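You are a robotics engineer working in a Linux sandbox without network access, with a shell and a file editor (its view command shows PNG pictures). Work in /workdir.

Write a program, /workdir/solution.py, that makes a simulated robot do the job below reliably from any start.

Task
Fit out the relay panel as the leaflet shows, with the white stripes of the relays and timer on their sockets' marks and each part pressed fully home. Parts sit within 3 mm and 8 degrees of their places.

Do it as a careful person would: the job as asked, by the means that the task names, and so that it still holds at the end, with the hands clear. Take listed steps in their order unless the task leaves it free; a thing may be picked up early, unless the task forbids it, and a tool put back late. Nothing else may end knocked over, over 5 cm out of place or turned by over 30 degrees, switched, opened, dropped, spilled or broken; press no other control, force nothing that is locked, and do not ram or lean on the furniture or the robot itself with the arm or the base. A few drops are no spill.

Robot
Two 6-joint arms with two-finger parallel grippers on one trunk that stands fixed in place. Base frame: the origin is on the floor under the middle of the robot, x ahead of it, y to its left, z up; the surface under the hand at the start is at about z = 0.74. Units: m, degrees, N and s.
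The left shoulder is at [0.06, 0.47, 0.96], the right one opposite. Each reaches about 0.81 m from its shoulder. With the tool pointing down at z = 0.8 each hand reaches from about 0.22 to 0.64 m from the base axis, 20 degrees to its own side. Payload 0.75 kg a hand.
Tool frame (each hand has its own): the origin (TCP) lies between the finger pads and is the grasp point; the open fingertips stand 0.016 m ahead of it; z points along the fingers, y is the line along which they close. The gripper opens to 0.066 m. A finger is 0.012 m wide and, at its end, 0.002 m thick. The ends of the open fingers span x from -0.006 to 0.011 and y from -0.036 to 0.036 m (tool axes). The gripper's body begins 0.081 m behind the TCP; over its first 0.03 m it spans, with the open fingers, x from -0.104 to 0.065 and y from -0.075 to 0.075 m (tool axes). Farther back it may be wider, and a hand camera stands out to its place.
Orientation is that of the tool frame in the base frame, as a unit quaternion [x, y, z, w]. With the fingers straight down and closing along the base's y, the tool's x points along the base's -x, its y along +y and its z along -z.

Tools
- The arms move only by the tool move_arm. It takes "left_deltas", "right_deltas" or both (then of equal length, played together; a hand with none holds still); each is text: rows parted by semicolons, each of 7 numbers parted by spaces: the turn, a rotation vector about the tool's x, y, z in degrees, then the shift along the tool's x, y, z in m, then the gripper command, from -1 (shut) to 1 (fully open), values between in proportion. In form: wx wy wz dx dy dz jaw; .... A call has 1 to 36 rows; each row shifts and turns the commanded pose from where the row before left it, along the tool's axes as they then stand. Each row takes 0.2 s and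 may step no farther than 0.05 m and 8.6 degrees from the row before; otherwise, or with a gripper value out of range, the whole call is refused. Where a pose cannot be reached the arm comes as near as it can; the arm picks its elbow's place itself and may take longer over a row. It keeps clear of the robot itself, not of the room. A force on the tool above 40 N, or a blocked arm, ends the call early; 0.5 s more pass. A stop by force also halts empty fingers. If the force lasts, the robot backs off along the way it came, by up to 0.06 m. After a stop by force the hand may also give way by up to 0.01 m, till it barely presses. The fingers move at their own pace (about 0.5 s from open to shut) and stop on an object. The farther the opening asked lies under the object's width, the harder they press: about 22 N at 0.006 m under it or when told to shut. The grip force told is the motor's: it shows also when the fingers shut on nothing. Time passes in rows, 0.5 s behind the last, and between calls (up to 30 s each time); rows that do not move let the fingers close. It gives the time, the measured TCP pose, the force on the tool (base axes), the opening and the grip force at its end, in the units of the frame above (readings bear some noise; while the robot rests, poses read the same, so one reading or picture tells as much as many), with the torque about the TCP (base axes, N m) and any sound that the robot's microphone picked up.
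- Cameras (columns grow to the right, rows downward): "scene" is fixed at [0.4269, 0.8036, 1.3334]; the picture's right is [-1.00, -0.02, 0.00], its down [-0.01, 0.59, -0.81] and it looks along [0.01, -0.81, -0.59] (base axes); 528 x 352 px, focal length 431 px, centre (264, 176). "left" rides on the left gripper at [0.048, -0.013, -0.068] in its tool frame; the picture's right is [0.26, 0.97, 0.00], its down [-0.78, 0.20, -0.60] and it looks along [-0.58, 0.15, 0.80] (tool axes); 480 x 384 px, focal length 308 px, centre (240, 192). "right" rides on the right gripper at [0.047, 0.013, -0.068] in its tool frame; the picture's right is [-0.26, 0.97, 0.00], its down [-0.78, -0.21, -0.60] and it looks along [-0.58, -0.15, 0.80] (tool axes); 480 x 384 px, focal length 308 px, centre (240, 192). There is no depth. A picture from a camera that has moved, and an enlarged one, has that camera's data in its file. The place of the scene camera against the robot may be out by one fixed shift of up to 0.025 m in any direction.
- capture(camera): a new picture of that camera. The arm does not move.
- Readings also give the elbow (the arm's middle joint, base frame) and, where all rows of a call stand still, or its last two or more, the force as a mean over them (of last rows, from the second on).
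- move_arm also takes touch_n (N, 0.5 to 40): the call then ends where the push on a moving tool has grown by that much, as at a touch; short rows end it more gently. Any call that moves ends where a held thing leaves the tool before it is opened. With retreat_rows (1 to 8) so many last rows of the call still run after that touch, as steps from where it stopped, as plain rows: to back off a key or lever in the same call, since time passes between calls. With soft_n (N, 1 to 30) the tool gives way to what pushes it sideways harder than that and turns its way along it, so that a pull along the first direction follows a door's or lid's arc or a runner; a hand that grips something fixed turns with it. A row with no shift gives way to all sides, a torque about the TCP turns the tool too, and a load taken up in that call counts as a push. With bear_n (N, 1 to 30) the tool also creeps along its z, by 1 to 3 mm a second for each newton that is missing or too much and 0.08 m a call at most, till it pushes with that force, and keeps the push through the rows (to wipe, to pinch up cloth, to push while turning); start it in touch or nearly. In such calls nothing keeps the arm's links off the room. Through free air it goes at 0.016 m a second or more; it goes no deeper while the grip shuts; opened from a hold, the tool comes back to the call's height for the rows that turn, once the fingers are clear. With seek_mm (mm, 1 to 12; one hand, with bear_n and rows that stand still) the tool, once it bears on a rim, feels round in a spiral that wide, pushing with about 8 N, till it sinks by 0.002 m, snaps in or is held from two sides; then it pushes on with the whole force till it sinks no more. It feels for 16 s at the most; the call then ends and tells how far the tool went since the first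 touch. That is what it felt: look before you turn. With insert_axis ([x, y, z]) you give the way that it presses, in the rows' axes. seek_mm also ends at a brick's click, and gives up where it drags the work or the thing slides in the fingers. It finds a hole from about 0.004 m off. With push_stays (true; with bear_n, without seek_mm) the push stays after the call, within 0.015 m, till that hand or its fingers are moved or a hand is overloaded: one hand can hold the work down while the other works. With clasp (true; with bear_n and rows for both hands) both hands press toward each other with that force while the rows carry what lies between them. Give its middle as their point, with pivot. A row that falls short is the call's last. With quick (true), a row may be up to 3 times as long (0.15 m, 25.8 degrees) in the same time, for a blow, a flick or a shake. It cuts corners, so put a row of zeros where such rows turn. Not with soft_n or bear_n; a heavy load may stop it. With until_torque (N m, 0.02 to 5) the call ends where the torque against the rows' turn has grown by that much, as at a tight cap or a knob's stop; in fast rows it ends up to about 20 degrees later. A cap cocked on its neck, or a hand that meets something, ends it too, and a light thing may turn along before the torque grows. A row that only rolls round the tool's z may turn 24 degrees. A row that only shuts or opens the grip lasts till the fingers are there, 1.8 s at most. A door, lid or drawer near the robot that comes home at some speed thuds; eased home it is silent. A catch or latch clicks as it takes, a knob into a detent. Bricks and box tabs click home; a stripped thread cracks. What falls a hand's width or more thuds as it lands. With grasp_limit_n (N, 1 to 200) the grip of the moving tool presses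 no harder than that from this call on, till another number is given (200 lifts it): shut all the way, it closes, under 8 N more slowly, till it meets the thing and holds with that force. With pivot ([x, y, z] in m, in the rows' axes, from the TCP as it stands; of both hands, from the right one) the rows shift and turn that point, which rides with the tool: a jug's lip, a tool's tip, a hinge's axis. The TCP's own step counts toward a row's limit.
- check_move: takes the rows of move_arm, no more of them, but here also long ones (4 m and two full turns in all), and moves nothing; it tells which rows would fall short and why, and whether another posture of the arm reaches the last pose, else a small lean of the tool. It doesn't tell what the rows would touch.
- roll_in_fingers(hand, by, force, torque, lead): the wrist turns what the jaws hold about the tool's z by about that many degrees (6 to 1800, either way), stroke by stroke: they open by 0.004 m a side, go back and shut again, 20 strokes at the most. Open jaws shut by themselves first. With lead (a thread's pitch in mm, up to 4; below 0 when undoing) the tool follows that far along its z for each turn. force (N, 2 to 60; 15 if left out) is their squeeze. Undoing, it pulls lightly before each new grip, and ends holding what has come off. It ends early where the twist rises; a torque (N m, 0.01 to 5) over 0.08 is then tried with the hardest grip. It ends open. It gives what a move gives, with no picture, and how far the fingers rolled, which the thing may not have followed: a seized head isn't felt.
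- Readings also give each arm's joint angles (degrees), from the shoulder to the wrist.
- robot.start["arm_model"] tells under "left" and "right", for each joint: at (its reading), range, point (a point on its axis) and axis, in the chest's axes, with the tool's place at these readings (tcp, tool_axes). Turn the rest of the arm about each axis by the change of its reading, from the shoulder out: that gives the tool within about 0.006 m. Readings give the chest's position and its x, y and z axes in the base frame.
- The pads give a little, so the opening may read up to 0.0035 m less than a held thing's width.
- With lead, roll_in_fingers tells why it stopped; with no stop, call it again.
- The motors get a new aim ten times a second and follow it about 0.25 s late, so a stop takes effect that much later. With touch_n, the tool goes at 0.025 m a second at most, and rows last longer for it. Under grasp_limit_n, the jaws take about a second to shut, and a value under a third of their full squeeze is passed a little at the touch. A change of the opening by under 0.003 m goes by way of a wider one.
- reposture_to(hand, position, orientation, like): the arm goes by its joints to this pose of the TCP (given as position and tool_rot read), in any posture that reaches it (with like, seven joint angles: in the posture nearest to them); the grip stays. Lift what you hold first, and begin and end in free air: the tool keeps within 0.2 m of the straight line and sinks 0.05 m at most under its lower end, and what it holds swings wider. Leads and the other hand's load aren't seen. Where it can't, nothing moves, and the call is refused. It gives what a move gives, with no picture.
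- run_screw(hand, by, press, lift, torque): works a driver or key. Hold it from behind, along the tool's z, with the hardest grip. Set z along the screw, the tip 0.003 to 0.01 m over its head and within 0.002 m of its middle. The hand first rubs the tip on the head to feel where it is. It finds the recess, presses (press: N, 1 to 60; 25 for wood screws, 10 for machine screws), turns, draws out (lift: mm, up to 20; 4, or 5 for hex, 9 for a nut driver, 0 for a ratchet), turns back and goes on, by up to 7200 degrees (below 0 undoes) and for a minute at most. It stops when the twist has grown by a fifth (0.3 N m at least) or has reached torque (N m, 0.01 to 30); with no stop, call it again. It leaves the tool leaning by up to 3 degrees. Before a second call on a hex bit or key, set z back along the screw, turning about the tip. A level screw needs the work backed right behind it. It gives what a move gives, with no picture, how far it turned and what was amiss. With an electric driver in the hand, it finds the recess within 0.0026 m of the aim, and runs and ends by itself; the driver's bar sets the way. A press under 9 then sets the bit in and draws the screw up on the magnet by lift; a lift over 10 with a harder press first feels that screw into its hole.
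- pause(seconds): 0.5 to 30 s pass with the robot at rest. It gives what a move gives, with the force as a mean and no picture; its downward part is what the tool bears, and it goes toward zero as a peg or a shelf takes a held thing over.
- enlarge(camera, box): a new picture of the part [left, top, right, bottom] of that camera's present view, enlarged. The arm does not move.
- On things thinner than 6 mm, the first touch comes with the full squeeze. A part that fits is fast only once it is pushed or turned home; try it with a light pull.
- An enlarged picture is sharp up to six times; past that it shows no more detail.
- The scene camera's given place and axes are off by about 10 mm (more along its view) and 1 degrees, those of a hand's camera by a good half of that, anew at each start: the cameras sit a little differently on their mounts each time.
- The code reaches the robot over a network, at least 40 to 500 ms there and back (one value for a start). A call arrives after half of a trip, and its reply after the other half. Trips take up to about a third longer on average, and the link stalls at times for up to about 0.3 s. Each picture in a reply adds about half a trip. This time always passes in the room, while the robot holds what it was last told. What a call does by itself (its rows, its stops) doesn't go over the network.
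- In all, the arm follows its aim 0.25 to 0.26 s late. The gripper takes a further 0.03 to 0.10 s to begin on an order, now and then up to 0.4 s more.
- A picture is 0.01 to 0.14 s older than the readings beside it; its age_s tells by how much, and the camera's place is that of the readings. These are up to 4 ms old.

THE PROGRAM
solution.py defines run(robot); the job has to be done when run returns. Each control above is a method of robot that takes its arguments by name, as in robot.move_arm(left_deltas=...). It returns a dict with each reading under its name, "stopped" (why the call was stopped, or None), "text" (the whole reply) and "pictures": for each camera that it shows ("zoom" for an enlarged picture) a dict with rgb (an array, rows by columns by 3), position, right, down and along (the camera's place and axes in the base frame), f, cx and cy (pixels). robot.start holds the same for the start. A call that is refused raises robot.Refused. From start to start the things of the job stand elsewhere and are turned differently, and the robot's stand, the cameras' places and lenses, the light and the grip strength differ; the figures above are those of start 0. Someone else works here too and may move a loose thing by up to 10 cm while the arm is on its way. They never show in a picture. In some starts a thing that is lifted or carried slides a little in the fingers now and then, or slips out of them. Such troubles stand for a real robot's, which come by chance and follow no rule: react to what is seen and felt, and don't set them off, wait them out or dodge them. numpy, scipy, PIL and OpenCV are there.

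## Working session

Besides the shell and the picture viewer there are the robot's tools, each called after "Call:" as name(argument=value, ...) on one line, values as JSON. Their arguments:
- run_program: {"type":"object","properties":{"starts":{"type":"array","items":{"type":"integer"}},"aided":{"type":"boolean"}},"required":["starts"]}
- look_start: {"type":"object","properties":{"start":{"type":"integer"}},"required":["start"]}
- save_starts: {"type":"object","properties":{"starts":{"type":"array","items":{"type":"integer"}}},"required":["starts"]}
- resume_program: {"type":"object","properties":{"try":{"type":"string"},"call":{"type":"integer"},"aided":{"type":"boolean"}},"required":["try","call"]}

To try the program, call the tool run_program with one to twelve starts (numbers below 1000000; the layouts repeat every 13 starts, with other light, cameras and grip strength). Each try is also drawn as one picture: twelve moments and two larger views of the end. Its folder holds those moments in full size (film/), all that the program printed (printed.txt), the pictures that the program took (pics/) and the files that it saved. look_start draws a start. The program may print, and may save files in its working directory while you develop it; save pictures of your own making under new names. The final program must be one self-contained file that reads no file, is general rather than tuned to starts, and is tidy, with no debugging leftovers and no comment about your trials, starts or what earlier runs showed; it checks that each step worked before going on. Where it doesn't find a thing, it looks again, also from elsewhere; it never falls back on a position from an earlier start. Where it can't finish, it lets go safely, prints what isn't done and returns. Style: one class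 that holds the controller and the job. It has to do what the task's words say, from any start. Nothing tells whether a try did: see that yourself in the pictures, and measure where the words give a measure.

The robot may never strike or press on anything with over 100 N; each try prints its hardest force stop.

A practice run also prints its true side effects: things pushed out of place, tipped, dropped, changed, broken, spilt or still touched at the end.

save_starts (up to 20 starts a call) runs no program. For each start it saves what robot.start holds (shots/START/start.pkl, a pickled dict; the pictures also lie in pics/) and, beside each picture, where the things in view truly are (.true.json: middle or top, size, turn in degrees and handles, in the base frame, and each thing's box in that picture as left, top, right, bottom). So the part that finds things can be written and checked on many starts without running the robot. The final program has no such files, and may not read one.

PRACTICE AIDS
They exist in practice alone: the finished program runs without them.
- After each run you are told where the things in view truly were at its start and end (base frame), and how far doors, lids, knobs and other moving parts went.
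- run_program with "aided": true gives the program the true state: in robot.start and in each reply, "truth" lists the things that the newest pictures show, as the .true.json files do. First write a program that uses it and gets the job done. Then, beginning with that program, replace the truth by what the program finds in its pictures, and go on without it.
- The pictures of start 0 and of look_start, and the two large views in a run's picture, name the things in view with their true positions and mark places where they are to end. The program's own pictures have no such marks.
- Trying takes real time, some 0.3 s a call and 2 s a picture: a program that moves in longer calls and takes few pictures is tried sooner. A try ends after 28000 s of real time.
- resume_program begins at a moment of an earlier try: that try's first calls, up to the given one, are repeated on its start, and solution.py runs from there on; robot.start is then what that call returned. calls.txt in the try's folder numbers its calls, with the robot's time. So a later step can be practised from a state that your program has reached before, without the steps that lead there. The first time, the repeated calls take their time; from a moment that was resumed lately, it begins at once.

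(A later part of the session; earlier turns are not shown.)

```bash
cd /workdir; cat src/f_grasp.py
```

```text
# ---------------------------------------------------------------- planning grasps

PLAY = 0.008  # how much wider than a part the jaws have to be before a grasp
RELEASE = 0.006  # how far they have to open to let go
REGRASP = 3.0  # the cost of setting a part down and taking it anew


@functools.cache
def grasps_of(shape):
    """Tool poses in a part's frame, the widths that they grip, their costs, and their extra costs at the seat.

    Where no hand reaches a relay's faces, it is taken by two opposite edges, a little deeper in the fingers.
    """
    if shape == "fuse":
        grips = [((x, 0, z), 0, 13.7, abs(x) / 30 + cost, 0) for x in (-7, 0, 7) for z, cost in ((1, 0), (3.5, 1))]
        grips.append(((0, 0, 2), 90, 50.7, 1, np.inf))
    elif shape == "cover":
        grips = [((0, 0, 32), 0, 12, 0, 0), ((0, 0, 32), 90, 30, 0.3, 0), ((0, 0, 14), 0, 27.9, 0.8, np.inf)]
    elif shape == "plug":
        grips = [((0, 0, 13), 90, 13, 0, 0), ((0, 0, 13), 0, 31, 0.2, 0)]
        grips += [((x, 0, 13), 0, 31, 0.5, 0) for x in (-3, 3)] + [((0, y, 13), 90, 13, 1, np.inf) for y in (-8, 8)]
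    else:
        grips = [((0, 0, z), yaw, 32.8, cost, 0) for z, cost in ((30, 0), (41, 0.2)) for yaw in range(0, 360, 90)]
        grips += [(turn("z", yaw)[:3, :3] @ (x, 0, z), yaw, 32.8, 1, np.inf)
                  for x in (-9, 9) for z in (20, 38) for yaw in range(0, 360, 90)]
        grips += [((0, 0, 36), yaw, 45.5, 4, 0) for yaw in range(45, 360, 90)]
    tilts = np.arange(-60, 61, 6) if shape == "fuse" else np.arange(-180, 180, 6)
    tools = np.concatenate([pose(at=np.multiply(point, MM)) @ turn("z", yaw) @ turn("y", 180 + tilts)
                            @ pose(at=-PAD) @ shift(z=0.004 if yaw % 90 else 0) for point, yaw, *_ in grips])
    widths, costs, at_seat = np.repeat([grip[2:] for grip in grips], len(tilts), 0).T
    return tools, widths * MM, costs, at_seat


def alike(kind, frame, roll=48):
    """The poses in which the part fills the same room and serves the same."""
    if kind["shape"] == "fuse":
        level = frame @ turn("x", np.degrees(np.arctan2(-frame[2, 1], frame[2, 2])))
        return combined(level, turn("x", np.arange(-roll, roll + 1, 8)), turn("z", [0, 180]))
    return frame @ turn("z", [0] if kind["shape"] == "relay" else [0, 180])


def margins_of(heights):
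    """The map grown by wider and wider margins, each with the cost of coming within it."""
    things = np.where(heights > TABLE + MM, heights, 0)
    return [(padded(things, side * MM) + above * MM, cost)
            for side, above, cost in ((8, 5, 0.3), (4, 3, 1.0), (2, 1, 3.0), (0, 0, np.inf))]


def crowding(margins, tools, openings):
    """The cost of how near the hand comes to things at each of the poses."""
    costs = np.zeros(len(tools))
    for opening in np.unique(openings):
        points, index = hand_points(opening).astype(np.float32), np.flatnonzero(openings == opening)
        for some in np.array_split(index, len(index) // 500 + 1):
            placed = apply(tools[some].astype(np.float32), points)
            column, row = np.moveaxis(np.rint(cells(placed)).astype(int), -1, 0)
            cell = row.clip(0, MAP_SIZE[0] - 1) * MAP_SIZE[1] + column.clip(0, MAP_SIZE[1] - 1)
            for heights, cost in margins:
                costs[some[(placed[..., 2] < heights.ravel()[cell]).any(1)]] = cost
            costs[some[placed[..., 2].min(1) < TABLE - MM]] = np.inf
    return costs


def effort(hand, margins, tools, openings):
    """The cost of taking the hand to each of the poses; infinite where it can't go."""
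    costs = np.full(tools.shape[:-2], np.inf)
    openings = np.broadcast_to(openings, costs.shape)
    upright = (tools[..., 2, 2] < -0.3) & (openings <= FULL_OPENING)
    costs[upright] = 1.5 * strain(hand, tools[upright]) + 2 * (1 + tools[upright][:, 2, 2])
    within = np.isfinite(costs)
    costs[within] += crowding(margins, tools[within], openings[within])
    return costs


def efforts(margins, tools, openings):
    """The same for both hands."""
    return np.array([effort(hand, margins, tools, openings) for hand in SIDE])


def pick_options(part, margins):
    """The cost of each hand's each grasp on a loose part, the tool's pose for it and the opening it needs.

    Where nothing better is left, the jaws meet the part askew and turn it; the wider it is, the less they can.
    The fingers need room both open and shut. Grasps that have failed cost more.
    """
    kind, middle = part["kind"], pose(at=middle_of(part))
    grasps, widths, own, _ = grasps_of(kind["shape"])
    skews, same = np.array([0, -10, 10, -20, 20, -32, 32, -44, 44]), alike(kind, part["pose"], 24)
    tools = combined(middle @ turn("z", skews) @ inverse(middle), same)[:, None] @ grasps
    skews = np.radians(np.repeat(np.abs(skews), len(same)))[:, None]
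    openings = widths / np.cos(skews) + 0.016 * np.tan(skews) + PLAY
    openings[skews > np.radians(np.select([widths > 0.04, widths > 0.02], [0, 25], 45))] = np.inf
    costs = efforts(margins, tools, openings)
    shut = efforts(margins, tools, np.where(costs.min(0) < np.inf, widths, np.inf))
    costs = shut.clip(costs, costs + 5) + skews * (1 + 300 * widths) + own
    for failed in part.get("failed", ()):
        costs += 3 * ramp(norm(tools[..., :3, :3] - failed[:3, :3]).max(-1), 0.8, 0.2)
    best, each = costs.argmin(1), np.arange(len(grasps))
    return costs.min(1), tools[best, each], openings[best, each]


def rests_for(kind, panel, heights, avoid):
    """Poses in which a part may be set down in between, away from some places, and the cost of each."""
    plan, yaws = ground_plan(), turn("z", np.arange(0, 360, 30))
    taken = np.any([norm(plan - place[:2]) < 0.06 for place in avoid], 0)
    room = cv2.distanceTransform(((heights < TABLE + MM) & ~taken).astype(np.uint8), cv2.DIST_L2, 3) * CELL
    room = np.minimum(room, plan[..., 0] - BENCH_EDGE - 0.02)
    reaches = [norm(plan - SHOULDER[hand][:2]) for hand in SIDE]
    spots = []
    for far in (np.maximum(*reaches).clip(0.57), np.abs(reaches[0] - 0.48), np.abs(reaches[1] - 0.48)):
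        worth = 8 * np.minimum(room, 0.05) + np.minimum(room, 0.09) - far - 0.3 * norm(plan - panel[:2, 3])
        spots.append(plan[np.unravel_index(worth.argmax(), worth.shape)])
    ways = [(np.eye(4), 0.5 if kind["shape"] in ("fuse", "cover") else 2.5)]
    if kind["shape"] == "cover":
        ways += [(turn("x", side), 1) for side in (-90, 90)]
    elif kind["shape"] != "fuse":
        ways += [(turn("y", 90) @ turn("z", side), 1)
                 for side in range(0, 360, 90 if kind["shape"] == "relay" else 180)]
    ways = [(way @ pose(at=-kind["middle"]), cost) for way, cost in ways]
    rests = [(shift(*spot, TABLE - lowest(kind, way)) @ yaw @ way, cost)
             for spot in spots for way, cost in ways for yaw in yaws]
    holes, turns = {"relay": (RELAY_RESTS, range(0, 360, 15)), "plug": (PLUG_RESTS, (90, 270))}.get(
        kind["shape"], ((), ()))
    for x, y in holes:
        hole = panel @ shift(x * MM, y * MM, HOLDER_TOP * MM)
        around = norm(plan - hole[:2, 3]) < 0.028
        if heights[around].max() < hole[2, 3] + MM and not (taken & around).any():
            rests += [(hole @ turn("z", angle), 0.5) for angle in turns]
    return tuple(map(np.array, zip(*rests)))


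def seat_is_free(seated, parts):
    """Whether no loose part lies where the seated one is to be."""
    loose = heights_with(np.zeros(MAP_SIZE, np.float32), [part for part in parts if not part.get("home")])
    return headroom(padded(loose, 0.002), seated["pose"], seated["kind"]["rough"]["points"]) > 0


def seat_costs(seated, margins):
    """The cost of seating a part with each hand's each grasp."""
    grasps, widths, _, at_seat = grasps_of(seated["kind"]["shape"])
    return efforts(margins, alike(seated["kind"], seated["pose"])[:, None] @ grasps, widths + RELEASE).min(1) + at_seat


def plan_move(part, seated, parts, ground, panel, before=(), avoid=()):
    """The best grasp with which to start a loose part on its way to its seat, by way of rests if need be.

    If other parts have to be seated before it, it is only set aside.
    """
    kind = part["kind"]
    grasps, widths, own, _ = grasps_of(kind["shape"])
    heights = heights_with(ground, others(parts, part))
    margins = margins_of(heights)
    picks, tools, openings = pick_options(part, margins)
    direct = seat_costs(seated, margins_of(heights_with(ground, before)) if before else margins)
    barred = direct.min() == np.inf or not (before or seat_is_free(seated, others(parts, part)))
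    if barred or picks.min() == np.inf:
        return {"cost": np.inf, "part": part, "barred": barred}
    rests, rest_costs = rests_for(kind, panel, heights, avoid)
    at_rest, by_rest = efforts(margins, rests[:, None] @ grasps, widths + PLAY), direct
    for _ in range(3):
        onward = (at_rest + own + np.minimum(direct, by_rest)[:, None]).min((0, 2)) + rest_costs + REGRASP
        by_rest = (at_rest + onward[:, None]).min(1)
    costs = picks + (by_rest if before else np.minimum(direct, by_rest))
    best = np.unravel_index(costs.argmin(), costs.shape)
    return {"cost": costs[best], "part": part, "barred": False, "hand": list(SIDE)[best[0]], "tool": tools[best],
            "grasp": grasps[best[1]], "opening": openings[best], "width": widths[best[1]], "margins": margins,
            "seated": None if before else seated, "rests": rests, "onward": onward}


def in_the_way(move, suspects, seated, parts, ground, panel):
    """Those of the suspects without which a move would be much easier, and the places that the hand then needs."""
    def replanned(gone):
        return plan_move(move["part"], seated, others(parts, *gone), ground, panel)

    freed, obstacles = replanned(suspects), suspects
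    if not (freed["cost"] < move["cost"] - 3 or freed["barred"] < move["barred"]):
        return [], []
    for part in suspects[::-1]:
        plan = replanned(others(obstacles, part))
        if plan["cost"] <= freed["cost"] + 2 and plan["barred"] <= freed["barred"]:
            obstacles = others(obstacles, part)
    points = apply(freed["tool"], hand_points(freed["opening"])[::9]) if freed["cost"] < np.inf else np.zeros((0, 3))
    return obstacles, points[points[:, 2] < TABLE + 0.08]


def next_move(to_do, parts, ground, panel):
    """What to take next: a part for the next seat, or else one that has to be set aside first.

    That is one which stands in the way, or one which would be hard to reach once this seat is filled.
    An infinite cost means that the part has to be dragged; its neighbours are set aside before that.
    """
    def aside(part, most_moves, avoid):
        turn_of = next((k for k, later in enumerate(to_do) if k and later["kind"] is part["kind"]), None)
        if turn_of is None or part.get("moves", 0) >= most_moves:
            return {"cost": np.inf, "part": part, "barred": True}
        return plan_move(part, to_do[turn_of], parts, ground, panel, to_do[:turn_of], [*avoid, middle_of(part)])

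    def pick_cost(part, around):
        return pick_options(part, margins_of(heights_with(ground, others(around, part))))[0].min()

    def shut_in_later(part):
        if norm(middle_of(part) - middle_of(seated) - [0.07, 0, 0]) > 0.16:
            return False
        later = pick_cost(part, others(parts, best["part"]) + [seated])
        bearable = 0.6 if seated["kind"]["shape"] == "cover" else 2.5  # a cover comes loose at a light knock
        return later > bearable + 1.5 and pick_cost(part, parts) < later - bearable

    seated, loose = to_do[0], [part for part in parts if not part.get("home")]
    moves = [plan_move(part, seated, parts, ground, panel) for part in loose if part["kind"] is seated["kind"]]
    best = min(moves, key=lambda move: (move["cost"], move["barred"]))
    places = np.array([middle_of(best["part"]), middle_of(seated)])
    near = sorted(others(loose, best["part"]), key=lambda part: norm(places - middle_of(part)).min())
    if best["cost"] > 9 and near:
        obstacles, room = in_the_way(best, near[:4], seated, parts, ground, panel)
        for move in (aside(part, 2 if best["cost"] < np.inf else 5, [*places, *room]) for part in obstacles):
            if move["cost"] < np.inf or (best["barred"] and not move["barred"]):
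                return move
    if best["barred"]:
        raise RuntimeError("no hand reaches the seat")
    for part in near:
        if (best["cost"] == np.inf and norm(middle_of(part) - places[0]) < 0.12) or shut_in_later(part):
            move = aside(part, 2, places)
            if move["cost"] < np.inf:
                return move
    return best


def destination(move, failed, aimed_at):
    """Where the held part best goes, as it now lies in the hand: to its seat, or to a rest on the way."""
    part, places, costs = move["part"], move["rests"], move["onward"].clip(0, 60)
    if move["seated"]:
        seats = alike(part["kind"], move["seated"]["pose"])
        places, costs = np.concatenate([places, seats]), np.r_[costs, np.zeros(len(seats))]
    tools, opening = places @ inverse(part["in_hand"]), move["width"] + RELEASE
    costs = costs + np.min([effort(move["hand"], move["margins"], shift(z=lift * MM) @ tools, opening) + lift
                            for lift in (0, 2, 5, 12)], 0)
    for place, extra in [(place, 3) for place in failed] + [(place, -1.5) for place in aimed_at]:
        costs += extra * (np.abs(places - place).max((1, 2)) < 0.6) * (norm(places[:, :3, 3] - place[:3, 3]) < 0.01)
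    if costs.min() == np.inf:
        raise RuntimeError("the part lies badly in the fingers")
    return {"kind": part["kind"], "pose": places[costs.argmin()], "home": costs.argmin() >= len(move["rests"])}


# ---------------------------------------------------------------- planning work with the shut fingertips

def fingertip_poses(point, heading, tilts):
    """Poses that put the shut fingertips on a point: for each tilt, from all sides."""
    return pose(at=point) @ turn("z", heading + np.arange(0, 360, 15)) @ turn("y", 180 + tilts)[:, None] @ pose(at=-TIP)


def press_plan(part, margins):
    """The hand and the pose with which the shut fingertips best press on the middle of a part's top."""
    top = middle_of(part) + UP * (part["kind"]["fine"]["corners"][:, 2].max() - part["kind"]["middle"][2])
    heading = np.degrees(np.arctan2(part["pose"][1, 0], part["pose"][0, 0]))
    tools = fingertip_poses(top, heading, np.arange(-60, 61, 5)).reshape(-1, 4, 4)
    costs = efforts(margins, tools, 0)
    hand, best = np.unravel_index(costs.argmin(), costs.shape)
    if costs[hand, best] == np.inf:
        raise RuntimeError("no finger reaches the part's top")
    return list(SIDE)[hand], tools[best]


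def routes(tolls):
    """For each cell of a grid, the cost of the cheapest way to it from the middle one."""
    costs = np.full(tolls.shape, np.inf)
    costs[len(tolls) // 2, len(tolls) // 2] = 0
    for _ in range(2 * len(tolls)):
        costs = np.minimum(costs, ndimage.grey_erosion(costs, structure=-np.hypot(*np.mgrid[-1:2, -1:2])) + tolls)
    return costs


def drag_plan(part, heights):
    """The hand and the poses with which a fingertip best drags a part, by its top, to where a grasp reaches it."""
    margins, points = margins_of(heights), apply(part["pose"], part["kind"]["rough"]["points"])
    moves = shift(*np.mgrid[-20:21, -20:21] * 0.007)
    placed = apply(moves, points)
    rubbing = (placed[..., 2] < lookup(margins[2][0], cells(placed)) - 3 * MM).sum(-1)
    free = rubbing <= rubbing[20, 20] * ramp(norm(moves[..., :3, 3]), 0.03, 0.01)
    free &= placed[..., 0].min(-1) >= min(points[:, 0].min(), BENCH_EDGE + 0.03)
    own = ndimage.grey_erosion(heights_with(np.zeros(MAP_SIZE, np.float32), [part]), 3)
    top = np.c_[ground_plan()[own > 0], own[own > 0] + MM]
    top = top[top[:, 2] > np.median(top[:, 2]) - MM]
    top = top[np.argsort(norm(top - top.mean(0)))[::len(top) // 14 + 1]]
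    tools = np.hstack([fingertip_poses(spot, 5 * k, np.arange(-56, 57, 7)) for k, spot in enumerate(top)])
    ways = []
    for hand, costs in zip(SIDE, efforts(margins, tools, 0) + np.linspace(0, 2, tools.shape[1])):
        for tool in tools[np.arange(len(tools)), costs.argmin(1)][costs.min(1) < np.inf]:
            tolls = np.full(free.shape, np.inf)
            tolls[free] = effort(hand, margins, moves[free] @ tool, 0)
            ways.append((hand, tool, routes(tolls)))
    lengths = np.min([costs for *_, costs in ways] + [np.full(free.shape, np.inf)], 0)
    goals = np.argwhere((lengths < np.inf) & (norm(moves[..., :3, 3]) > 0.015))
    if not len(goals):
        raise RuntimeError("no grasp and no fingertip reaches the part")

    def worth(goal):
        there = {"kind": part["kind"], "pose": moves[goal] @ part["pose"]}
        reach = min(norm(middle_of(there) - SHOULDER[hand]) for hand in SIDE)
        return min(pick_options(there, margins)[0].min(), 30 * reach) + 0.03 * lengths[goal]

    trail = [min(map(tuple, goals[np.random.default_rng(0).permutation(len(goals))[:120]]), key=worth)]
    hand, tool, costs = min(ways, key=lambda way: way[2][trail[0]])
    while costs[trail[-1]] > 0:
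        row, column = trail[-1]
        around = np.pad(costs, 1, constant_values=np.inf)[row:row + 3, column:column + 3]
        trail.append(tuple(np.add(trail[-1], divmod(around.argmin(), 3)) - 1))
    return hand, np.array([moves[cell] for cell in trail[::-1]]) @ tool
```

```bash
cd /workdir; sed -n 1,380p src/g_control.py
```

```text
# ---------------------------------------------------------------- the controller and the job

class PanelFitter:
    """Drives the two arms and fits out the panel. A step that goes wrong raises RuntimeError and is tried anew."""

    def __init__(self, robot):
        self.robot = robot
        self.mishaps = (RuntimeError, ValueError, robot.Refused)
        self.reading = robot.start
        self.aim = {hand: self.read_pose(hand) for hand in SIDE}
        self.rows_since_aim = {hand: np.inf for hand in SIDE}
        self.bias = {hand: np.zeros(6) for hand in SIDE}
        self.jaws = {hand: FULL_OPENING for hand in SIDE}
        self.mounts = {hand: inverse(self.aim[hand]) @ camera_of(robot.start["pictures"][hand]) for hand in SIDE}
        self.balance = {hand: np.ones(3, np.float32) for hand in SIDE}
        self.errors = np.zeros(27)
        self.sightings = {hand: [] for hand in SIDE}
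        self.station = make_model(STATION, 3)
        self.bench = bare_map()
        self.clutter = np.full(MAP_SIZE, TABLE + 0.2, np.float32)
        self.seats = []
        self.parts = []
        self.latched = 0
        self.jolted = np.zeros((1, 3))
        self.searches = 0
        self.held = None
        self.at_work = None

    # ------------------------------------------------------------ what is known

    @property
    def panel(self):
        return panel_pose(self.errors)

    @property
    def fitted(self):
        return [part for part in self.parts if part.get("home")]

    @property
    def fixed(self):
        """Map of the bench with the panel, the holders and the fitted parts."""
        return heights_with(self.bench, self.fitted)

    def read_pose(self, hand):
        return pose(Rotation.from_quat(self.reading[hand + "_tool_rot"]).as_matrix(),
                    self.reading[hand + "_position"])

    def opening(self, hand):
        return self.reading[hand + "_opening"]

    def listened(self, reply):
        """Counts the snap of a part that goes home and the pop of one that comes loose, and passes the reply on."""
        heard = str(reply.get("heard"))
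        self.latched += heard.count("snap") - heard.count("pop")
        if "pop" in heard:
            self.jolted = np.vstack([apply(self.tool(hand), hand_points(self.opening(hand))) for hand in SIDE])
        return reply

    def true_pose(self, hand, told):
        return forward(hand, joints(hand, told) + arm_errors(self.errors, hand)[0])

    def tool(self, hand):
        """Where the tool truly is."""
        return self.true_pose(hand, self.read_pose(hand))

    def heights(self, but=None):
        """Map of all that stands on the bench."""
        return heights_with(np.maximum(self.bench, self.clutter), others(self.parts, but, self.held))

    # ------------------------------------------------------------ moving

    def order_for(self, hand, tool):
        """The command that brings the tool to a true pose."""
        angles = joints(hand, tool)
        angles = angles - arm_errors(self.errors, hand)[0] - droop(angles)
        return forward(hand, angles.clip(-JOINT_ENDS, JOINT_ENDS))

    def play(self, hand, orders, **options):
        """Sends commanded poses as rows, with more rows between those far apart; tells whether all of them ran."""
        poses = [self.aim[hand]]
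        for order in orders:
            step = offset(poses[-1], order)
            count = int(max(norm(step[:3]) / 0.045, norm(step[3:]) / np.radians(8))) + 1
            poses += list(between(poses[-1], order, np.arange(1, count + 1) / count))
        for first in range(0, len(poses) - 1, 36):
            chunk = np.array(poses[first:first + 37])
            steps = offset(chunk[:-1], chunk[1:])
            jaw = np.full(len(steps), np.clip(2 * self.jaws[hand] / FULL_OPENING - 1, -1, 1))
            rows = np.c_[np.degrees(steps[:, 3:]), steps[:, :3], jaw]
            text = "; ".join(" ".join(f"{value:.6f}" for value in row) for row in rows)
            self.reading = self.listened(self.robot.move_arm(**{hand + "_deltas": text}, **options))
            self.aim[hand] = chunk[-1]
            self.rows_since_aim[hand] += len(rows)
            if self.reading["stopped"] or "short" in self.reading["text"] or options:
                self.aim[hand], self.rows_since_aim[hand] = self.read_pose(hand), np.inf
                return False
        return True

    def renew_aim(self, hand):
        """After a stop or after many rows the commanded pose is known but roughly; this sets it anew, in free air."""
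        if self.rows_since_aim[hand] < 150:
            return
        order = self.order_for(hand, self.tool(hand))
        with contextlib.suppress(self.robot.Refused):
            self.reading = self.listened(self.robot.reposture_to(
                hand=hand, position=order[:3, 3].tolist(), like=self.reading[hand + "_joint angles"],
                orientation=Rotation.from_matrix(order[:3, :3]).as_quat().tolist()))
            self.aim[hand], self.rows_since_aim[hand] = order, 0

    def set_jaws(self, hand, opening):
        if opening != self.jaws[hand]:
            self.jaws[hand] = opening
            self.play(hand, [self.aim[hand]] * 3)

    def steer(self, hand, path):
        """Moves through true poses, with the correction that the last arrivals called for."""
        bias = self.bias[hand]
        if not self.play(hand, self.order_for(hand, pose(at=bias[:3]) @ np.asarray(path) @ pose(spin(bias[3:])))):
            raise RuntimeError(self.reading["stopped"] or "the arm fell short")

    def way_to(self, hand, goal):
        """The path to a true pose: up as far as needed, across by the joints, and down."""
        start, shares = self.tool(hand), np.linspace(0, 1, 50)
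        points = hand_points(max(self.jaws[hand], self.opening(hand)))
        if self.held and hand == self.at_work:
            points = np.vstack([points, apply(self.held["in_hand"], self.held["kind"]["rough"]["points"])])
        first, last = joints(hand, np.array([start, goal]))
        across = forward(hand, first + (last - first) * shares[:, None])
        heights = self.heights().clip(TABLE + (0.055 if lacking(self.parts) else 0))
        across = shift(z=max(0.035 - headroom(padded(heights, 0.016), across, points).min(), 0)) @ across
        return np.concatenate([between(start, across[0], shares), across, between(across[-1], goal, shares)])

    def gap_on_way(self, hand, goal):
        """How near the arm would come to the other one on its way to a true pose."""
        return arms_apart(hand, self.way_to(hand, goal)[55:], self.tool(OTHER[hand])).min()

    def travel(self, hand, goal, make_room=True):
        """Takes the tool to a true pose. If the other arm is in the way, the one that is not at work draws back."""
        other = OTHER[hand]
        if make_room and self.gap_on_way(hand, goal) < (0.17 if other == self.at_work else 0.24):
            self.park(hand if other == self.at_work else other)
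        self.bias[hand] = np.zeros(6)
        for _ in range(3):
            self.renew_aim(hand)
            path = paced(self.way_to(hand, goal), 0.025 if self.held and hand == self.at_work else 0.04)
            if self.play(hand, self.order_for(hand, np.array([*path, goal]))):
                return
            if self.reading["stopped"]:
                break
        raise RuntimeError(self.reading["stopped"] or "the arm fell short")

    def park(self, hand):
        """Draws the arm back, but first the other one if that bars its way."""
        if np.abs(joints(hand, self.aim[hand]) - PARKED)[:3].max() < 10:
            return
        other, goals = OTHER[hand], {side: forward(side, PARKED) for side in SIDE}
        if self.gap_on_way(hand, goals[hand]) < min(self.gap_on_way(other, goals[other]), 0.16):
            self.travel(other, goals[other], False)
        self.travel(hand, goals[hand], False)

    def rise(self, hand):
        """Lifts the hand, at first in the plane of its fingers; tells whether it could."""
        way = finger_plane(self.tool(hand))
        steps = np.outer([4, 10, 20, 25, 25], way) + np.outer([12, 16, 20, 30, 50], UP)
        return self.play(hand, pose(at=steps * MM) @ self.aim[hand])

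    def relax(self, hand):
        """Eases the command till the arm would hardly spring aside if what it touches let it go."""
        for _ in range(4):
            angles = joints(hand, self.aim[hand])
            eased = angles + 0.8 * flexing(hand, angles, self.reading[hand + "_wrist_force"])
            step = inverse(forward(hand, angles)) @ forward(hand, eased)
            self.note("  relax", self.reading[hand + "_wrist_force"], norm(step[:3, 3]) * 1e3)
            if norm(step[:3, 3]) < 0.005:
                return
            self.play(hand, [self.aim[hand] @ step] * 5)

    def miss(self, hand, goal, point=PAD, way=UP):
        """How far a point of the tool is from its goal: sideways, as a vector, and along the way."""
        miss = apply(self.tool(hand), point[None])[0] - apply(goal, point[None])[0]
        return miss - way * (miss @ way), miss @ way

    def settle(self, hand, goal, within, tries, point=PAD, way=UP):
        """Corrects the command, step by step, till a point of the tool rests at its goal or bears on something."""
        for attempt in range(tries):
            aside, height = self.miss(hand, goal, point, way)
            askew = offset(goal, self.tool(hand))[3:]
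            square = norm(askew) < np.radians(1.5) or attempt > 1
            self.note("settle", aside * 1e3, height * 1e3, askew * 57.3)
            if (square and norm(aside) < within and height < 0.0012) or self.reading[hand + "_wrist_force"][2] > 15:
                return
            self.bias[hand][:3] -= 0.7 * aside + way * (0.8 * height if height > 0.001 else 0)
            self.bias[hand][3:] -= 0 if square else 0.7 * askew
            self.steer(hand, [goal] * 2)

    # ------------------------------------------------------------ looking

    def look(self, hand, at=None, field=0.15):
        """Takes a picture, if a point is given then of a field that wide round it, and leaves out the fingers."""
        if at is None:
            picture = self.listened(self.robot.capture(camera=hand))["pictures"][hand]
        else:
            whole = make_view(self.robot.start["pictures"][hand], self.tool(hand) @ self.mounts[hand])
            size = np.array(whole["free"].shape[::-1])
            part = (size * np.clip(field * whole["f"] / norm(whole["camera"][:3, 3] - at) / size[0], 0.17, 1)).round()
            corner = np.clip(pixels(whole, at[None])[0] - part / 2, 0, size - part).round()
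            box = [int(value) for value in (*corner, *(corner + part))]
            picture = self.listened(self.robot.enlarge(camera=hand, box=box))["pictures"]["zoom"]
        view = {**make_view(picture, self.mounts[hand]), "hand": hand, "told": self.read_pose(hand)}
        view = self.placed(without(view, [(finger_solids(self.opening(hand)), np.eye(4))], 1.2))
        other = OTHER[hand]
        return without(view, [(hand_solids(self.opening(other)), self.tool(other))] if other == self.at_work else [], 2)

    def look_from(self, hand, tool, at=None, field=0.15):
        """A list of the one view from this pose; it is empty if the arm doesn't get there."""
        try:
            self.travel(hand, tool)
        except RuntimeError:
            return []
        self.set_jaws(hand, FULL_OPENING)
        return [self.look(hand, at, field)]

    def placed(self, view):
        """The view with its camera's pose and colour balance as they are known by now."""
        hand = view["hand"]
        camera = self.true_pose(hand, view["told"]) @ nudge(arm_errors(self.errors, hand)[1]) @ self.mounts[hand]
        return {**view, "camera": camera, "balance": self.balance[hand]}

    def aligned(self, view):
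        """The view with its camera put right by what it shows of the panel and the holders."""
        clear = without(view, bodies(self.parts), 1.5)
        if lookup(clear["free"], pixels(view, apply(self.panel, self.station["points"]))).sum() < 250:
            return view
        seen, _, support = refine(self.station, self.panel, [clear], (2.5, 1.5, 0.8, 0.4, 0.25), stiffness(1, 0.3))
        self.note("   aligned", view.get("n"), support, offset(self.panel, seen) * U)
        return {**view, "camera": self.panel @ inverse(seen) @ view["camera"]} if support > 0.5 else view

    def sight_panel(self, view):
        """Finds the panel in a view and improves the calibration by it."""
        hand, rough = view["hand"], rough_panel()
        known = any(self.sightings.values())
        guess = self.panel if known else shift(0.5, 0, TABLE)
        if known and lookup(view["free"], pixels(view, apply(guess, rough["spots"]))).mean() < 0.25:
            return
        if len(self.sightings[hand]) < 6:
            yaws, reach = (np.arange(-9, 10, 3), 0.06) if known else (np.arange(-180, 180, 4), 0.3)
            scores, poses = search(rough, guess @ turn("z", yaws), [view], guess[:3, 3], reach, 0.005)
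            near = combined(poses[scores.argmax()], shift(z=np.array([-0.012, 0, 0.012])),
                            *(turn(axis, [-3, 0, 3]) for axis in "xyz"))
            scores, poses = search(rough, near, [view], near[0, :3, 3], 0.02, 0.003)
            guess = poses[scores.argmax()]
        found, information, support = refine(self.station, guess, [view], (2.5, 2, 1.5, 0.7, 0.3), stiffness(20, 4))
        self.note("sight", hand, support, offset(self.panel, found) * U)
        if support > 0.58:
            camera = inverse(found) @ view["camera"]
            change = carried(inverse(camera))
            spread = change @ np.linalg.inv(information / 20 + stiffness(50, 10)) @ change.T
            scale = np.linalg.cholesky(np.linalg.inv(spread + np.linalg.inv(stiffness(0.4, 0.1)))).T
            self.sightings[hand].append((joints(hand, view["told"]), camera, scale))
            self.errors = calibrate(self.errors, self.mounts, self.sightings)

    def scout(self, hand):
        """Looks round till the hand's camera has seen the panel twice, and measures its mount; gives the views."""
        told, best, views = self.mounts[hand], 0, []
        for reach, bearing in ((0.42, 55), (0.42, 33), (0.3, 45), (0.42, 70), (0.5, 45), (0.36, 20), (0.34, 62)):
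            place = shift(*SHOULDER[hand][:2], 1.03) @ turn("z", -SIDE[hand] * bearing) @ shift(reach)
            for view in self.look_from(hand, place @ turn("y", 180)):
                if best < 0.7:
                    mount, support = find_mount({**view, "camera": told, "free": np.ones_like(view["free"])},
                                                self.opening(hand))
                    self.note("mount", support, offset(told, mount) * U)
                    if support > best:
                        self.mounts[hand], best = mount, support
                        view = self.look(hand)
                views.append(view)
                self.sight_panel(view)
            if len(self.sightings[hand]) >= 2:
                break
        if not self.sightings[hand]:
            raise RuntimeError("the relay panel is nowhere to be seen")
        return views

    def find_panel(self):
        """Finds the panel and calibrates each arm on it; gives the views."""
        views = []
        for hand in SIDE:
            self.park(OTHER[hand])
            own = self.scout(hand)
            for tool in survey_poses(hand, self.panel):
                for view in self.look_from(hand, tool):
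                    own.append(view)
                    self.sight_panel(view)
            self.balance[hand] = balance_of([self.placed(view) for view in own], self.panel)
            views += own
        raise_map(self.bench, STATION, self.panel)
        self.seats = [{"kind": kind, "pose": self.panel @ seat, "home": True} for kind, seat in steps_of_job()]
        return [self.placed(view) for view in views]

    def search_bench(self):
        """Looks over the whole bench again, each time from other places, and every other time for all loose parts."""
        self.searches += 1
        aside, views = 0.03 * (-1) ** self.searches * (self.searches % 3 > 0), []
        if self.searches % 2 == 0:
            self.parts = self.fitted
        for hand in SIDE:
            self.park(OTHER[hand])
            for tool in survey_poses(hand, self.panel @ shift(-aside, SIDE[hand] * abs(aside))):
                views += [self.aligned(view) for view in self.look_from(hand, tool)]
        self.map_bench(views)

    def view_of(self, points, parts, views, field, elevation, distances):
        """One more view of the points, past these parts and from another side than these views; as a list."""
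        site, heights = points.mean(0), heights_with(self.fixed, parts)
        shun = [view["camera"][:3, 3] for view in views]
        options = {hand: lookout(hand, self.tool(hand), points, heights, self.clutter, shun, elevation, distances)
                   for hand in SIDE}
        hand = min(SIDE, key=lambda hand: options[hand][0])
        if options[hand][0] == np.inf:
            return []
        if norm(self.tool(OTHER[hand])[:3, 3] - site) < 0.8 * field:
            self.park(OTHER[hand])
        return [self.aligned(view) for view in self.look_from(hand, options[hand][1], site, field)]

    def inspect(self, guess, kinds):
        """Looks closely at the supposed place of a part; gives the part that is there, if it is like these kinds."""
        points, known, views = apply(guess["pose"], guess["kind"]["rough"]["points"]), others(self.parts, guess), []
        for elevation in (60, 42):
            views += self.view_of(points[::len(points) // 20], known, views, 0.15, elevation, NEAR)
        if not views:
            return None
        for fit in (fit_in_seat(seated, views) for seated in self.seats if entered(guess, seated)):
            self.seen("in seat", fit, views, guess)
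            if fit["grade"] > 0.55 and fit["outline"] > 0.7 and kind_by_colour(fit, views, known) is fit["kind"]:
                return fit
        views = [unblocked(view, middle_of(guess), known) for view in views]
        best = best_fit(guess, kinds, views, self.fixed, known)
        self.seen("inspect", best, views, guess)
        if best["outline"] < outline_needed(best):
            return None
        best = self.made_sure(best, views, known)
        return None if mimicked(best, views) else best

    def made_sure(self, part, views, known):
        """The part, after more looks at its top if it is a relay whose colour or stripe the views leave in doubt."""
        top = apply(part["pose"], np.array([(x, y, 0.054) for x in (-0.013, 0.013) for y in (-0.013, 0.013)]))
        tried = list(views)
        while in_doubt(part, views) and len(tried) < 4:
            more = self.view_of(top, known + [part], tried, 0.15, 30, NEAR)
            if not more:
                break
            tried.append(centred(more[0], part["kind"], part["pose"]))
            if grade(part["kind"], part["pose"], tried[-1:])[1] > 0.58:
                views = views + tried[-1:]
                part = with_stripe(part, views[-1:])
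                if part["kind"]["colour"] != "orange":
                    part["kind"] = kind_by_colour(part, views, known)
            self.note("  more", part["stripe"], part["kind"]["colour"], len(views), len(tried))
        return part

    def take_stock(self, views):
        """Looks in the views for the parts that are lacking, and makes sure of each by a close look."""
        sites, refuted = sites_of(*cast_votes(views), self.fixed), []
        for leaning, own, any_colour, least in ((False, 8, 0, 0.55), (True, 3, 0, 0.55), (False, 16, 25, 0.3),
                                                (True, 6, 6, 0.3)):
            patience = len(refuted) + 4
            self.note("pass", leaning, own, [kind["colour"] + kind["shape"] for kind in lacking(self.parts)])
            for guess in guesses(lacking(self.parts), sites, views, self.fixed, self.parts, leaning, own, any_colour):
                kinds = lacking(self.parts)
                if (guess["grade"] > least and len(refuted) < patience and any(kind is guess["kind"] for kind in kinds)
                        and not any(overlap(guess, part) for part in self.parts + refuted)):
                    part = self.inspect(guess, kinds)
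                    (self.parts if part else refuted).append(part or guess)

    def map_bench(self, views):
        """Finds the parts and the other things on the bench in views of the whole of it."""
        def clutter():
            return clutter_of(views, [(STATION, self.panel)] + bodies(self.parts), heights_with(self.fixed, self.parts))
```

```bash
cd /workdir; sed -n 380,708p src/g_control.py
```

```text
        self.clutter = clutter()
        self.take_stock(views)
        self.clutter = clutter()

    def follow(self, part):
        """Finds out where a part has got to: at its supposed place, or else round about it."""
        found = self.inspect(part, [part["kind"]])
        if found:
            part.update(found)
            return
        self.parts, views = others(self.parts, part), []
        around = np.r_[middle_of(part)[:2], TABLE + 0.035] + 0.06 * turn("z", np.arange(0, 360, 45))[:, :3, 0]
        for elevation in (85, 65, 65, 60, 60):
            views += self.view_of(around, self.parts, views, 0.5, elevation, FAR)
        self.take_stock(views)

    # ------------------------------------------------------------ handling

    def widest(self, tool, opening, part):
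        """The opening, made wider where there is room for that; at a cover the fingertips stay over its top."""
        more = np.array([0.014, 0.007, 0]) * (0.3 if part["kind"]["shape"] == "cover" else 1)
        openings = np.minimum(opening + more, FULL_OPENING)
        return openings[crowding(margins_of(self.heights(part))[1:], np.array([tool] * 3), openings).argmin()]

    def take(self, move):
        """Makes sure that the part is still in its place, grips and lifts it."""
        hand, part = move["hand"], move["part"]
        self.at_work = hand
        self.travel(hand, hover_pose(hand, move["tool"], self.heights()))
        self.set_jaws(hand, FULL_OPENING)
        view = self.look(hand, middle_of(part))
        frame, outline = spotted(part, unblocked(view, middle_of(part), others(self.parts, part)))
        self.seen("hover", {**part, "pose": frame, "outline": outline}, [view], part)
        if outline < 0.52 or norm(offset(part["pose"], frame)[:3]) > 0.007:
            raise RuntimeError("the part isn't where it was")
        goal = frame @ inverse(part["pose"]) @ move["tool"]
        way = finger_plane(goal)
        self.jaws[hand] = self.widest(move["tool"], move["opening"], part)
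        within = 0.0012 if self.jaws[hand] == move["opening"] else 0.002
        top = (apply(frame, part["kind"]["fine"]["corners"]) @ way).max()
        gate = pose(at=way * (top + 0.007 - (apply(goal, hand_points(self.jaws[hand])[:20]) @ way).min())) @ goal
        self.steer(hand, shift(z=np.array([34, 34, 26, 16, 7, 0, 0]) * MM) @ gate)
        self.settle(hand, gate, within, 5, way=way)
        self.steer(hand, between(gate, pose(at=0.004 * way) @ goal, [0.25, 0.5, 0.75, 1, 1]))
        aside, height = self.miss(hand, goal, way=way)
        self.bias[hand][:3] -= 0.7 * aside + way * np.clip(height - 0.004, -0.004, 0)
        self.steer(hand, [goal] * 2)
        self.settle(hand, goal, within, 2, way=way)
        self.set_jaws(hand, 0)
        lag = offset(goal, self.tool(hand))[:3]
        self.note("shut", self.opening(hand) * 1e3, move["width"] * 1e3, lag * 1e3, self.reading[hand + "_grasp_force"])
        if not -0.006 < self.opening(hand) - move["width"] < 0.005 or lag[2] < -0.007:
            raise RuntimeError("the jaws didn't shut on the part as they should")
        part["in_hand"] = pose(at=lag * [-1, 0, -1]) @ inverse(move["grasp"])
        self.held, part["taken_at"] = part, move["tool"]
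        self.rise(hand)
        self.check_hold(hand)

    def check_hold(self, hand):
        """Keeps track of the held part, and lets it drop out of the books if it has left the fingers."""
        self.held["pose"] = self.tool(hand) @ self.held["in_hand"]
        if self.opening(hand) < 0.006 or "left the tool" in str(self.reading["stopped"]):
            self.held = None
            raise RuntimeError("the part slipped out of the fingers")

    def watch(self, hand, frame):
        """Takes the other hand to where it sees, from the side, the held part's foot when that is at this pose."""
        points = apply(frame, self.held["kind"]["rough"]["points"])
        foot = points[np.argsort(points[:, 2])[:len(points) // 2]]
        other, tool = OTHER[hand], frame @ inverse(self.held["in_hand"])
        cost, goal = lookout(other, self.tool(other), foot[::len(foot) // 20], self.heights(), self.clutter,
                             apply(tool, CAMERA[None]), 33, NEAR + (0.6,), (tool, self.opening(hand)))
        if cost < np.inf:
            self.travel(other, goal)
            self.set_jaws(other, FULL_OPENING)
        return cost < np.inf

    def measure(self, hand, watched):
        """Finds how the part lies in the fingers, with this hand's camera and, if it watches, the other's."""
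        self.check_hold(hand)
        part, tool, views = self.held, self.tool(hand), [self.aligned(self.look(hand))]
        if watched:
            views.append(self.aligned(self.look(OTHER[hand], middle_of(part) - 0.02 * UP, 0.17)))
        views = [unblocked(view, middle_of(part), others(self.parts, part)) for view in views]
        support, frame = fit_in_hand(part, tool, views)
        self.seen("measure", {**part, "pose": frame, "outline": support}, views, part)
        if support > 0.45 + 0.1 * ramp(norm(offset(part["pose"], frame) * [10, 10, 10, 1, 1, 1]), 0.1, 0.3):
            part.update(with_stripe({**part, "pose": frame}, views))
            part["in_hand"] = inverse(tool) @ part["pose"]

    def deliver(self, move):
        """Brings the held part to its seat or its rest and lets go of it."""
        hand, part, failed, aimed_at = move["hand"], move["part"], [], []
        for _ in range(7):
            target = destination(move, failed, aimed_at)
            entry = ENTRY[part["kind"]["shape"]] if lowest(part["kind"], target["pose"]) > TABLE + MM else 0
            self.travel(hand, shift(z=entry + 0.038) @ target["pose"] @ inverse(part["in_hand"]))
            self.check_hold(hand)
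            watched = self.watch(hand, shift(z=entry + 0.01) @ target["pose"])
            self.measure(hand, watched)
            aimed_at = [target["pose"]]
            target = destination(move, failed, aimed_at)
            above = shift(z=entry + 0.008) @ target["pose"]
            change = offset(self.tool(hand), above @ inverse(part["in_hand"]))
            if norm(change[:3]) > 0.06 or norm(change[3:]) > np.radians(20):
                continue
            self.steer(hand, shift(z=np.array([30, 24, 14, 6, 0, 0]) * MM) @ above @ inverse(part["in_hand"]))
            self.settle(hand, above @ inverse(part["in_hand"]), 0.002, 3, part["in_hand"][:3, 3])
            if not entry:
                self.set_down(hand, target)
            if not entry or self.insert(hand, target, watched):
                if not target["home"]:
                    self.relax(hand)
                self.let_go(hand)
                return
            failed.append(target["pose"])
            self.rise(hand)
        raise RuntimeError("the part doesn't go in")

    def set_down(self, hand, target):
        """Lowers the held part on to the bench."""
        goal = target["pose"] @ inverse(self.held["in_hand"])
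        self.steer(hand, shift(z=np.array([5, 3, 1, 0]) * MM) @ goal)
        self.settle(hand, shift(z=-MM) @ goal, 0.02, 3)
        self.note("set down", self.miss(hand, goal)[1] * 1e3)

    def insert(self, hand, target, watched):
        """Feels the held part into its hole and, at its seat, pushes it home; tells whether it has entered."""
        part, latched = self.held, self.latched
        self.measure(hand, watched)
        above = shift(z=ENTRY[part["kind"]["shape"]] + 0.008) @ target["pose"]
        self.steer(hand, [above @ inverse(part["in_hand"])] * 2)
        self.settle(hand, above @ inverse(part["in_hand"]), 0.0012, 4, part["in_hand"][:3, 3])
        self.note("pre", offset(target["pose"], self.tool(hand) @ part["in_hand"]) * U)
        self.play(hand, [self.aim[hand]] * 3, bear_n=18 if target["home"] else 5, seek_mm=4,
                  insert_axis=(-self.tool(hand)[2, :3]).tolist())
        self.note("seek", self.latched > latched, offset(target["pose"], self.tool(hand) @ part["in_hand"]) * U)
        if self.latched > latched:
            part["in_hand"] = inverse(self.tool(hand)) @ target["pose"]
        else:
            self.measure(hand, watched)
            if not entered(part, target):
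                return False
        if target["home"] and (self.latched <= latched or part["kind"]["shape"] in ("plug", "relay")):
            self.push(hand, target["pose"] @ inverse(part["in_hand"]), 19)
        part["snapped"] = self.latched > latched
        return True

    def push(self, hand, goal, most):
        """Pushes straight down toward a pose, with up to `most` newtons, and eases off again."""
        drift = np.zeros(3)
        for depth in np.arange(4, 80, 5) * MM:
            aside, height = self.miss(hand, goal)
            drift -= 0.4 * aside
            order = self.order_for(hand, pose(at=drift) @ pushing(hand, shift(z=height) @ goal, depth))
            ran = self.play(hand, [order] * 2)
            self.note("  push", depth * 1e3, aside[:2] * 1e3, height * 1e3, self.reading[hand + "_wrist_force"], False)
            if not ran or height < -0.004 or self.reading[hand + "_wrist_force"][2] > most:
                break
        self.bias[hand] = np.zeros(6)
        self.play(hand, [self.order_for(hand, self.tool(hand))] * 2)

    def let_go(self, hand):
        """Opens the jaws and lifts the hand off the part."""
        part, tool = self.held, self.tool(hand)
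        part["pose"], self.held = tool @ part["in_hand"], None
        self.set_jaws(hand, self.widest(tool, self.opening(hand) + 0.002 + RELEASE, part))
        self.rise(hand)

    def poise(self, hand, touch):
        """Brings the shut fingertips to rest just over a pose; gives that pose as put right by sight of the panel."""
        self.at_work = hand
        self.travel(hand, shift(z=0.04 + max(-headroom(self.heights(), touch, hand_points(FULL_OPENING)), 0)) @ touch)
        self.set_jaws(hand, 0)
        view = self.look(hand)
        touch = view["camera"] @ inverse(self.aligned(view)["camera"]) @ touch
        self.steer(hand, shift(z=np.array([40, 32, 22, 14, 9, 9]) * MM) @ touch)
        self.settle(hand, shift(z=0.009) @ touch, 0.0012, 4, TIP)
        return touch

    def drag(self, part):
        """Drags a part that no grasp reaches to a better place, with the shut fingertips on its top."""
        hand, path = drag_plan(part, self.heights(part))
        self.note("drag", hand, path[0, :3, 3] * 1e3, path[-1, :3, 3] * 1e3)
        path = self.poise(hand, path[0]) @ inverse(path[0]) @ path
        start = self.tool(hand)[:3, 3]
        for goal in path[:0:-3][::-1]:
            way = np.outer(np.r_[np.zeros(6), np.linspace(0, 1, 9), 1], -self.miss(hand, goal, TIP)[0])
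            self.play(hand, pose(at=way) @ self.aim[hand], bear_n=2, insert_axis=(-self.tool(hand)[2, :3]).tolist())
            self.note("  dragged", (self.tool(hand) - goal)[:3, 3] * 1e3, self.reading[hand + "_wrist_force"])
            if self.reading["stopped"] or norm(self.miss(hand, goal, TIP)[0]) > 0.018:
                break
        part["pose"] = pose(at=(self.tool(hand)[:3, 3] - start) * [1, 1, 0]) @ part["pose"]
        self.rise(hand)

    def press(self, part, seated):
        """Presses a part that stands in its seat home, with the shut fingertips."""
        part["presses"] = part.get("presses", 0) + 1
        self.note("PRESS", *np.multiply(off_seat(part, seated), (1e3, 1e3, 1)), part.get("snapped"))
        hand, goal = press_plan(seated, margins_of(self.heights(part)))
        touch, latched = self.poise(hand, pose(at=middle_of(part) - middle_of(seated)) @ goal), self.latched
        self.steer(hand, shift(z=np.array([6, 4, 3, 3]) * MM) @ touch)
        self.push(hand, pose(at=middle_of(seated) - middle_of(part)) @ touch, 23)
        part["snapped"] = part.get("snapped") or self.latched > latched
        self.rise(hand)

    def recover(self):
        """After a mishap: puts back what is still held, frees the fingers and lifts the hand."""
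        hand = self.at_work
        if hand is None:
            return
        if self.held:
            with contextlib.suppress(RuntimeError):
                self.check_hold(hand)
                self.rise(hand)
                self.travel(hand, shift(z=0.04) @ self.held["taken_at"])
                self.steer(hand, shift(z=np.array([30, 20, 12, 6, 3, 3]) * MM) @ self.held["taken_at"])
        if self.held:
            self.relax(hand)
            self.let_go(hand)
        else:
            self.set_jaws(hand, min(max(self.jaws[hand], self.opening(hand) + PLAY), FULL_OPENING))
            self.rise(hand)

    # ------------------------------------------------------------ the job

    def advance(self, to_do, part):
        """Does one thing toward filling the first of these seats, in which this part, if any, already stands."""
        move = None
        if not part or part.get("presses", 0) >= 3:
            move = next_move(to_do, self.parts, np.maximum(self.fixed, self.clutter), self.panel)
            part = move["part"]
            self.note("==== MOVE", part["kind"]["colour"], part["kind"]["shape"], move["cost"], move.get("hand"), middle_of(part))
            part.update(moves=part.get("moves", 0) + 1, presses=0, snapped=False)
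        try:
            if not move:
                self.press(part, to_do[0])
            elif move["cost"] == np.inf:
                self.drag(part)
            else:
                self.take(move)
                self.deliver(move)
            part["failed"] = []
        except self.mishaps as mishap:
            print(f"{name_of(part['kind'])}: {mishap}")
            self.note("MISHAP", mishap)
            if move and "tool" in move:
                part.setdefault("failed", []).append(move["tool"])
            self.recover()
        self.at_work = None
        self.follow(part)

    def refasten(self):
        """If a fitted part was heard to come loose, presses one after the other, the nearest first, till one snaps."""
        for part in sorted(self.fitted, key=lambda part: norm(self.jolted - middle_of(part)).min()):
            if self.latched >= len(self.fitted):
                return
            try:
                self.press(part, part)
            except self.mishaps:
                self.recover()
            self.at_work = None
        if self.latched < len(self.fitted):
            print("A part was not heard to latch, though all that can be reached were pressed again.")
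            self.latched = len(self.fitted)

    def fill(self, to_do):
        """Works at the first of these seats till a part is seen to be home in it; tells whether one is."""
        seated, searches = to_do[0], self.searches
        for attempts_left in range(12, -1, -1):
            self.note("step", len(to_do))
            loose = [part for part in self.parts if part["kind"] is seated["kind"] and not part.get("home")]
            part = next((part for part in loose if entered(part, seated)), None)
            if part and is_home(part, seated):
                self.note("off seat", *np.multiply(off_seat(part, seated), (1e3, 1e3, 1)), part.get("snapped"))
                part.update(seated)
                self.refasten()
                return True
            if not attempts_left or not (loose or self.searches < searches + 3):
                break
            try:
                self.refasten()
                if loose:
                    self.advance(to_do, part)
                else:
                    self.search_bench()
            except self.mishaps as mishap:
                print(f"{name_of(seated['kind'])}: {mishap}")
                self.note("OUTER MISHAP", mishap)
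        return False

    def work(self, to_do):
        """Fills these seats in turn. One that gives trouble is put off, once, to the end of its step."""
        put_off = []
        while to_do:
            done, seated, to_do = self.fill(to_do), to_do[0], to_do[1:]
            if not done:
                if any(seated is other for other in put_off):
                    raise RuntimeError(f"the {name_of(seated['kind'])} can't be fitted")
                put_off.append(seated)
                to_do.insert(sum(other["kind"]["shape"] == seated["kind"]["shape"] for other in to_do), seated)

    def fit_out(self):
        """Does the whole job, takes the hands clear and prints what is left undone."""
        try:
            self.map_bench(self.find_panel())
            if lacking(self.parts):
                self.search_bench()
            self.work(self.seats)
        except self.mishaps as mishap:
            print("Stopped:", mishap)
            with contextlib.suppress(*self.mishaps):
                self.recover()
        for hand in SIDE:
            with contextlib.suppress(*self.mishaps):
                self.travel(hand, forward(hand, PARKED - [50 * SIDE[hand], 0, 0, 0, 0, 0]))
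        names = [name_of(kind) for kind in lacking(self.fitted)]
        print("Not fitted: " + ", ".join(names) if names else "All parts are fitted.")

    def note(self, *words):
        pass

    def seen(self, *things):
        pass


def run(robot):
    PanelFitter(robot).fit_out()
```

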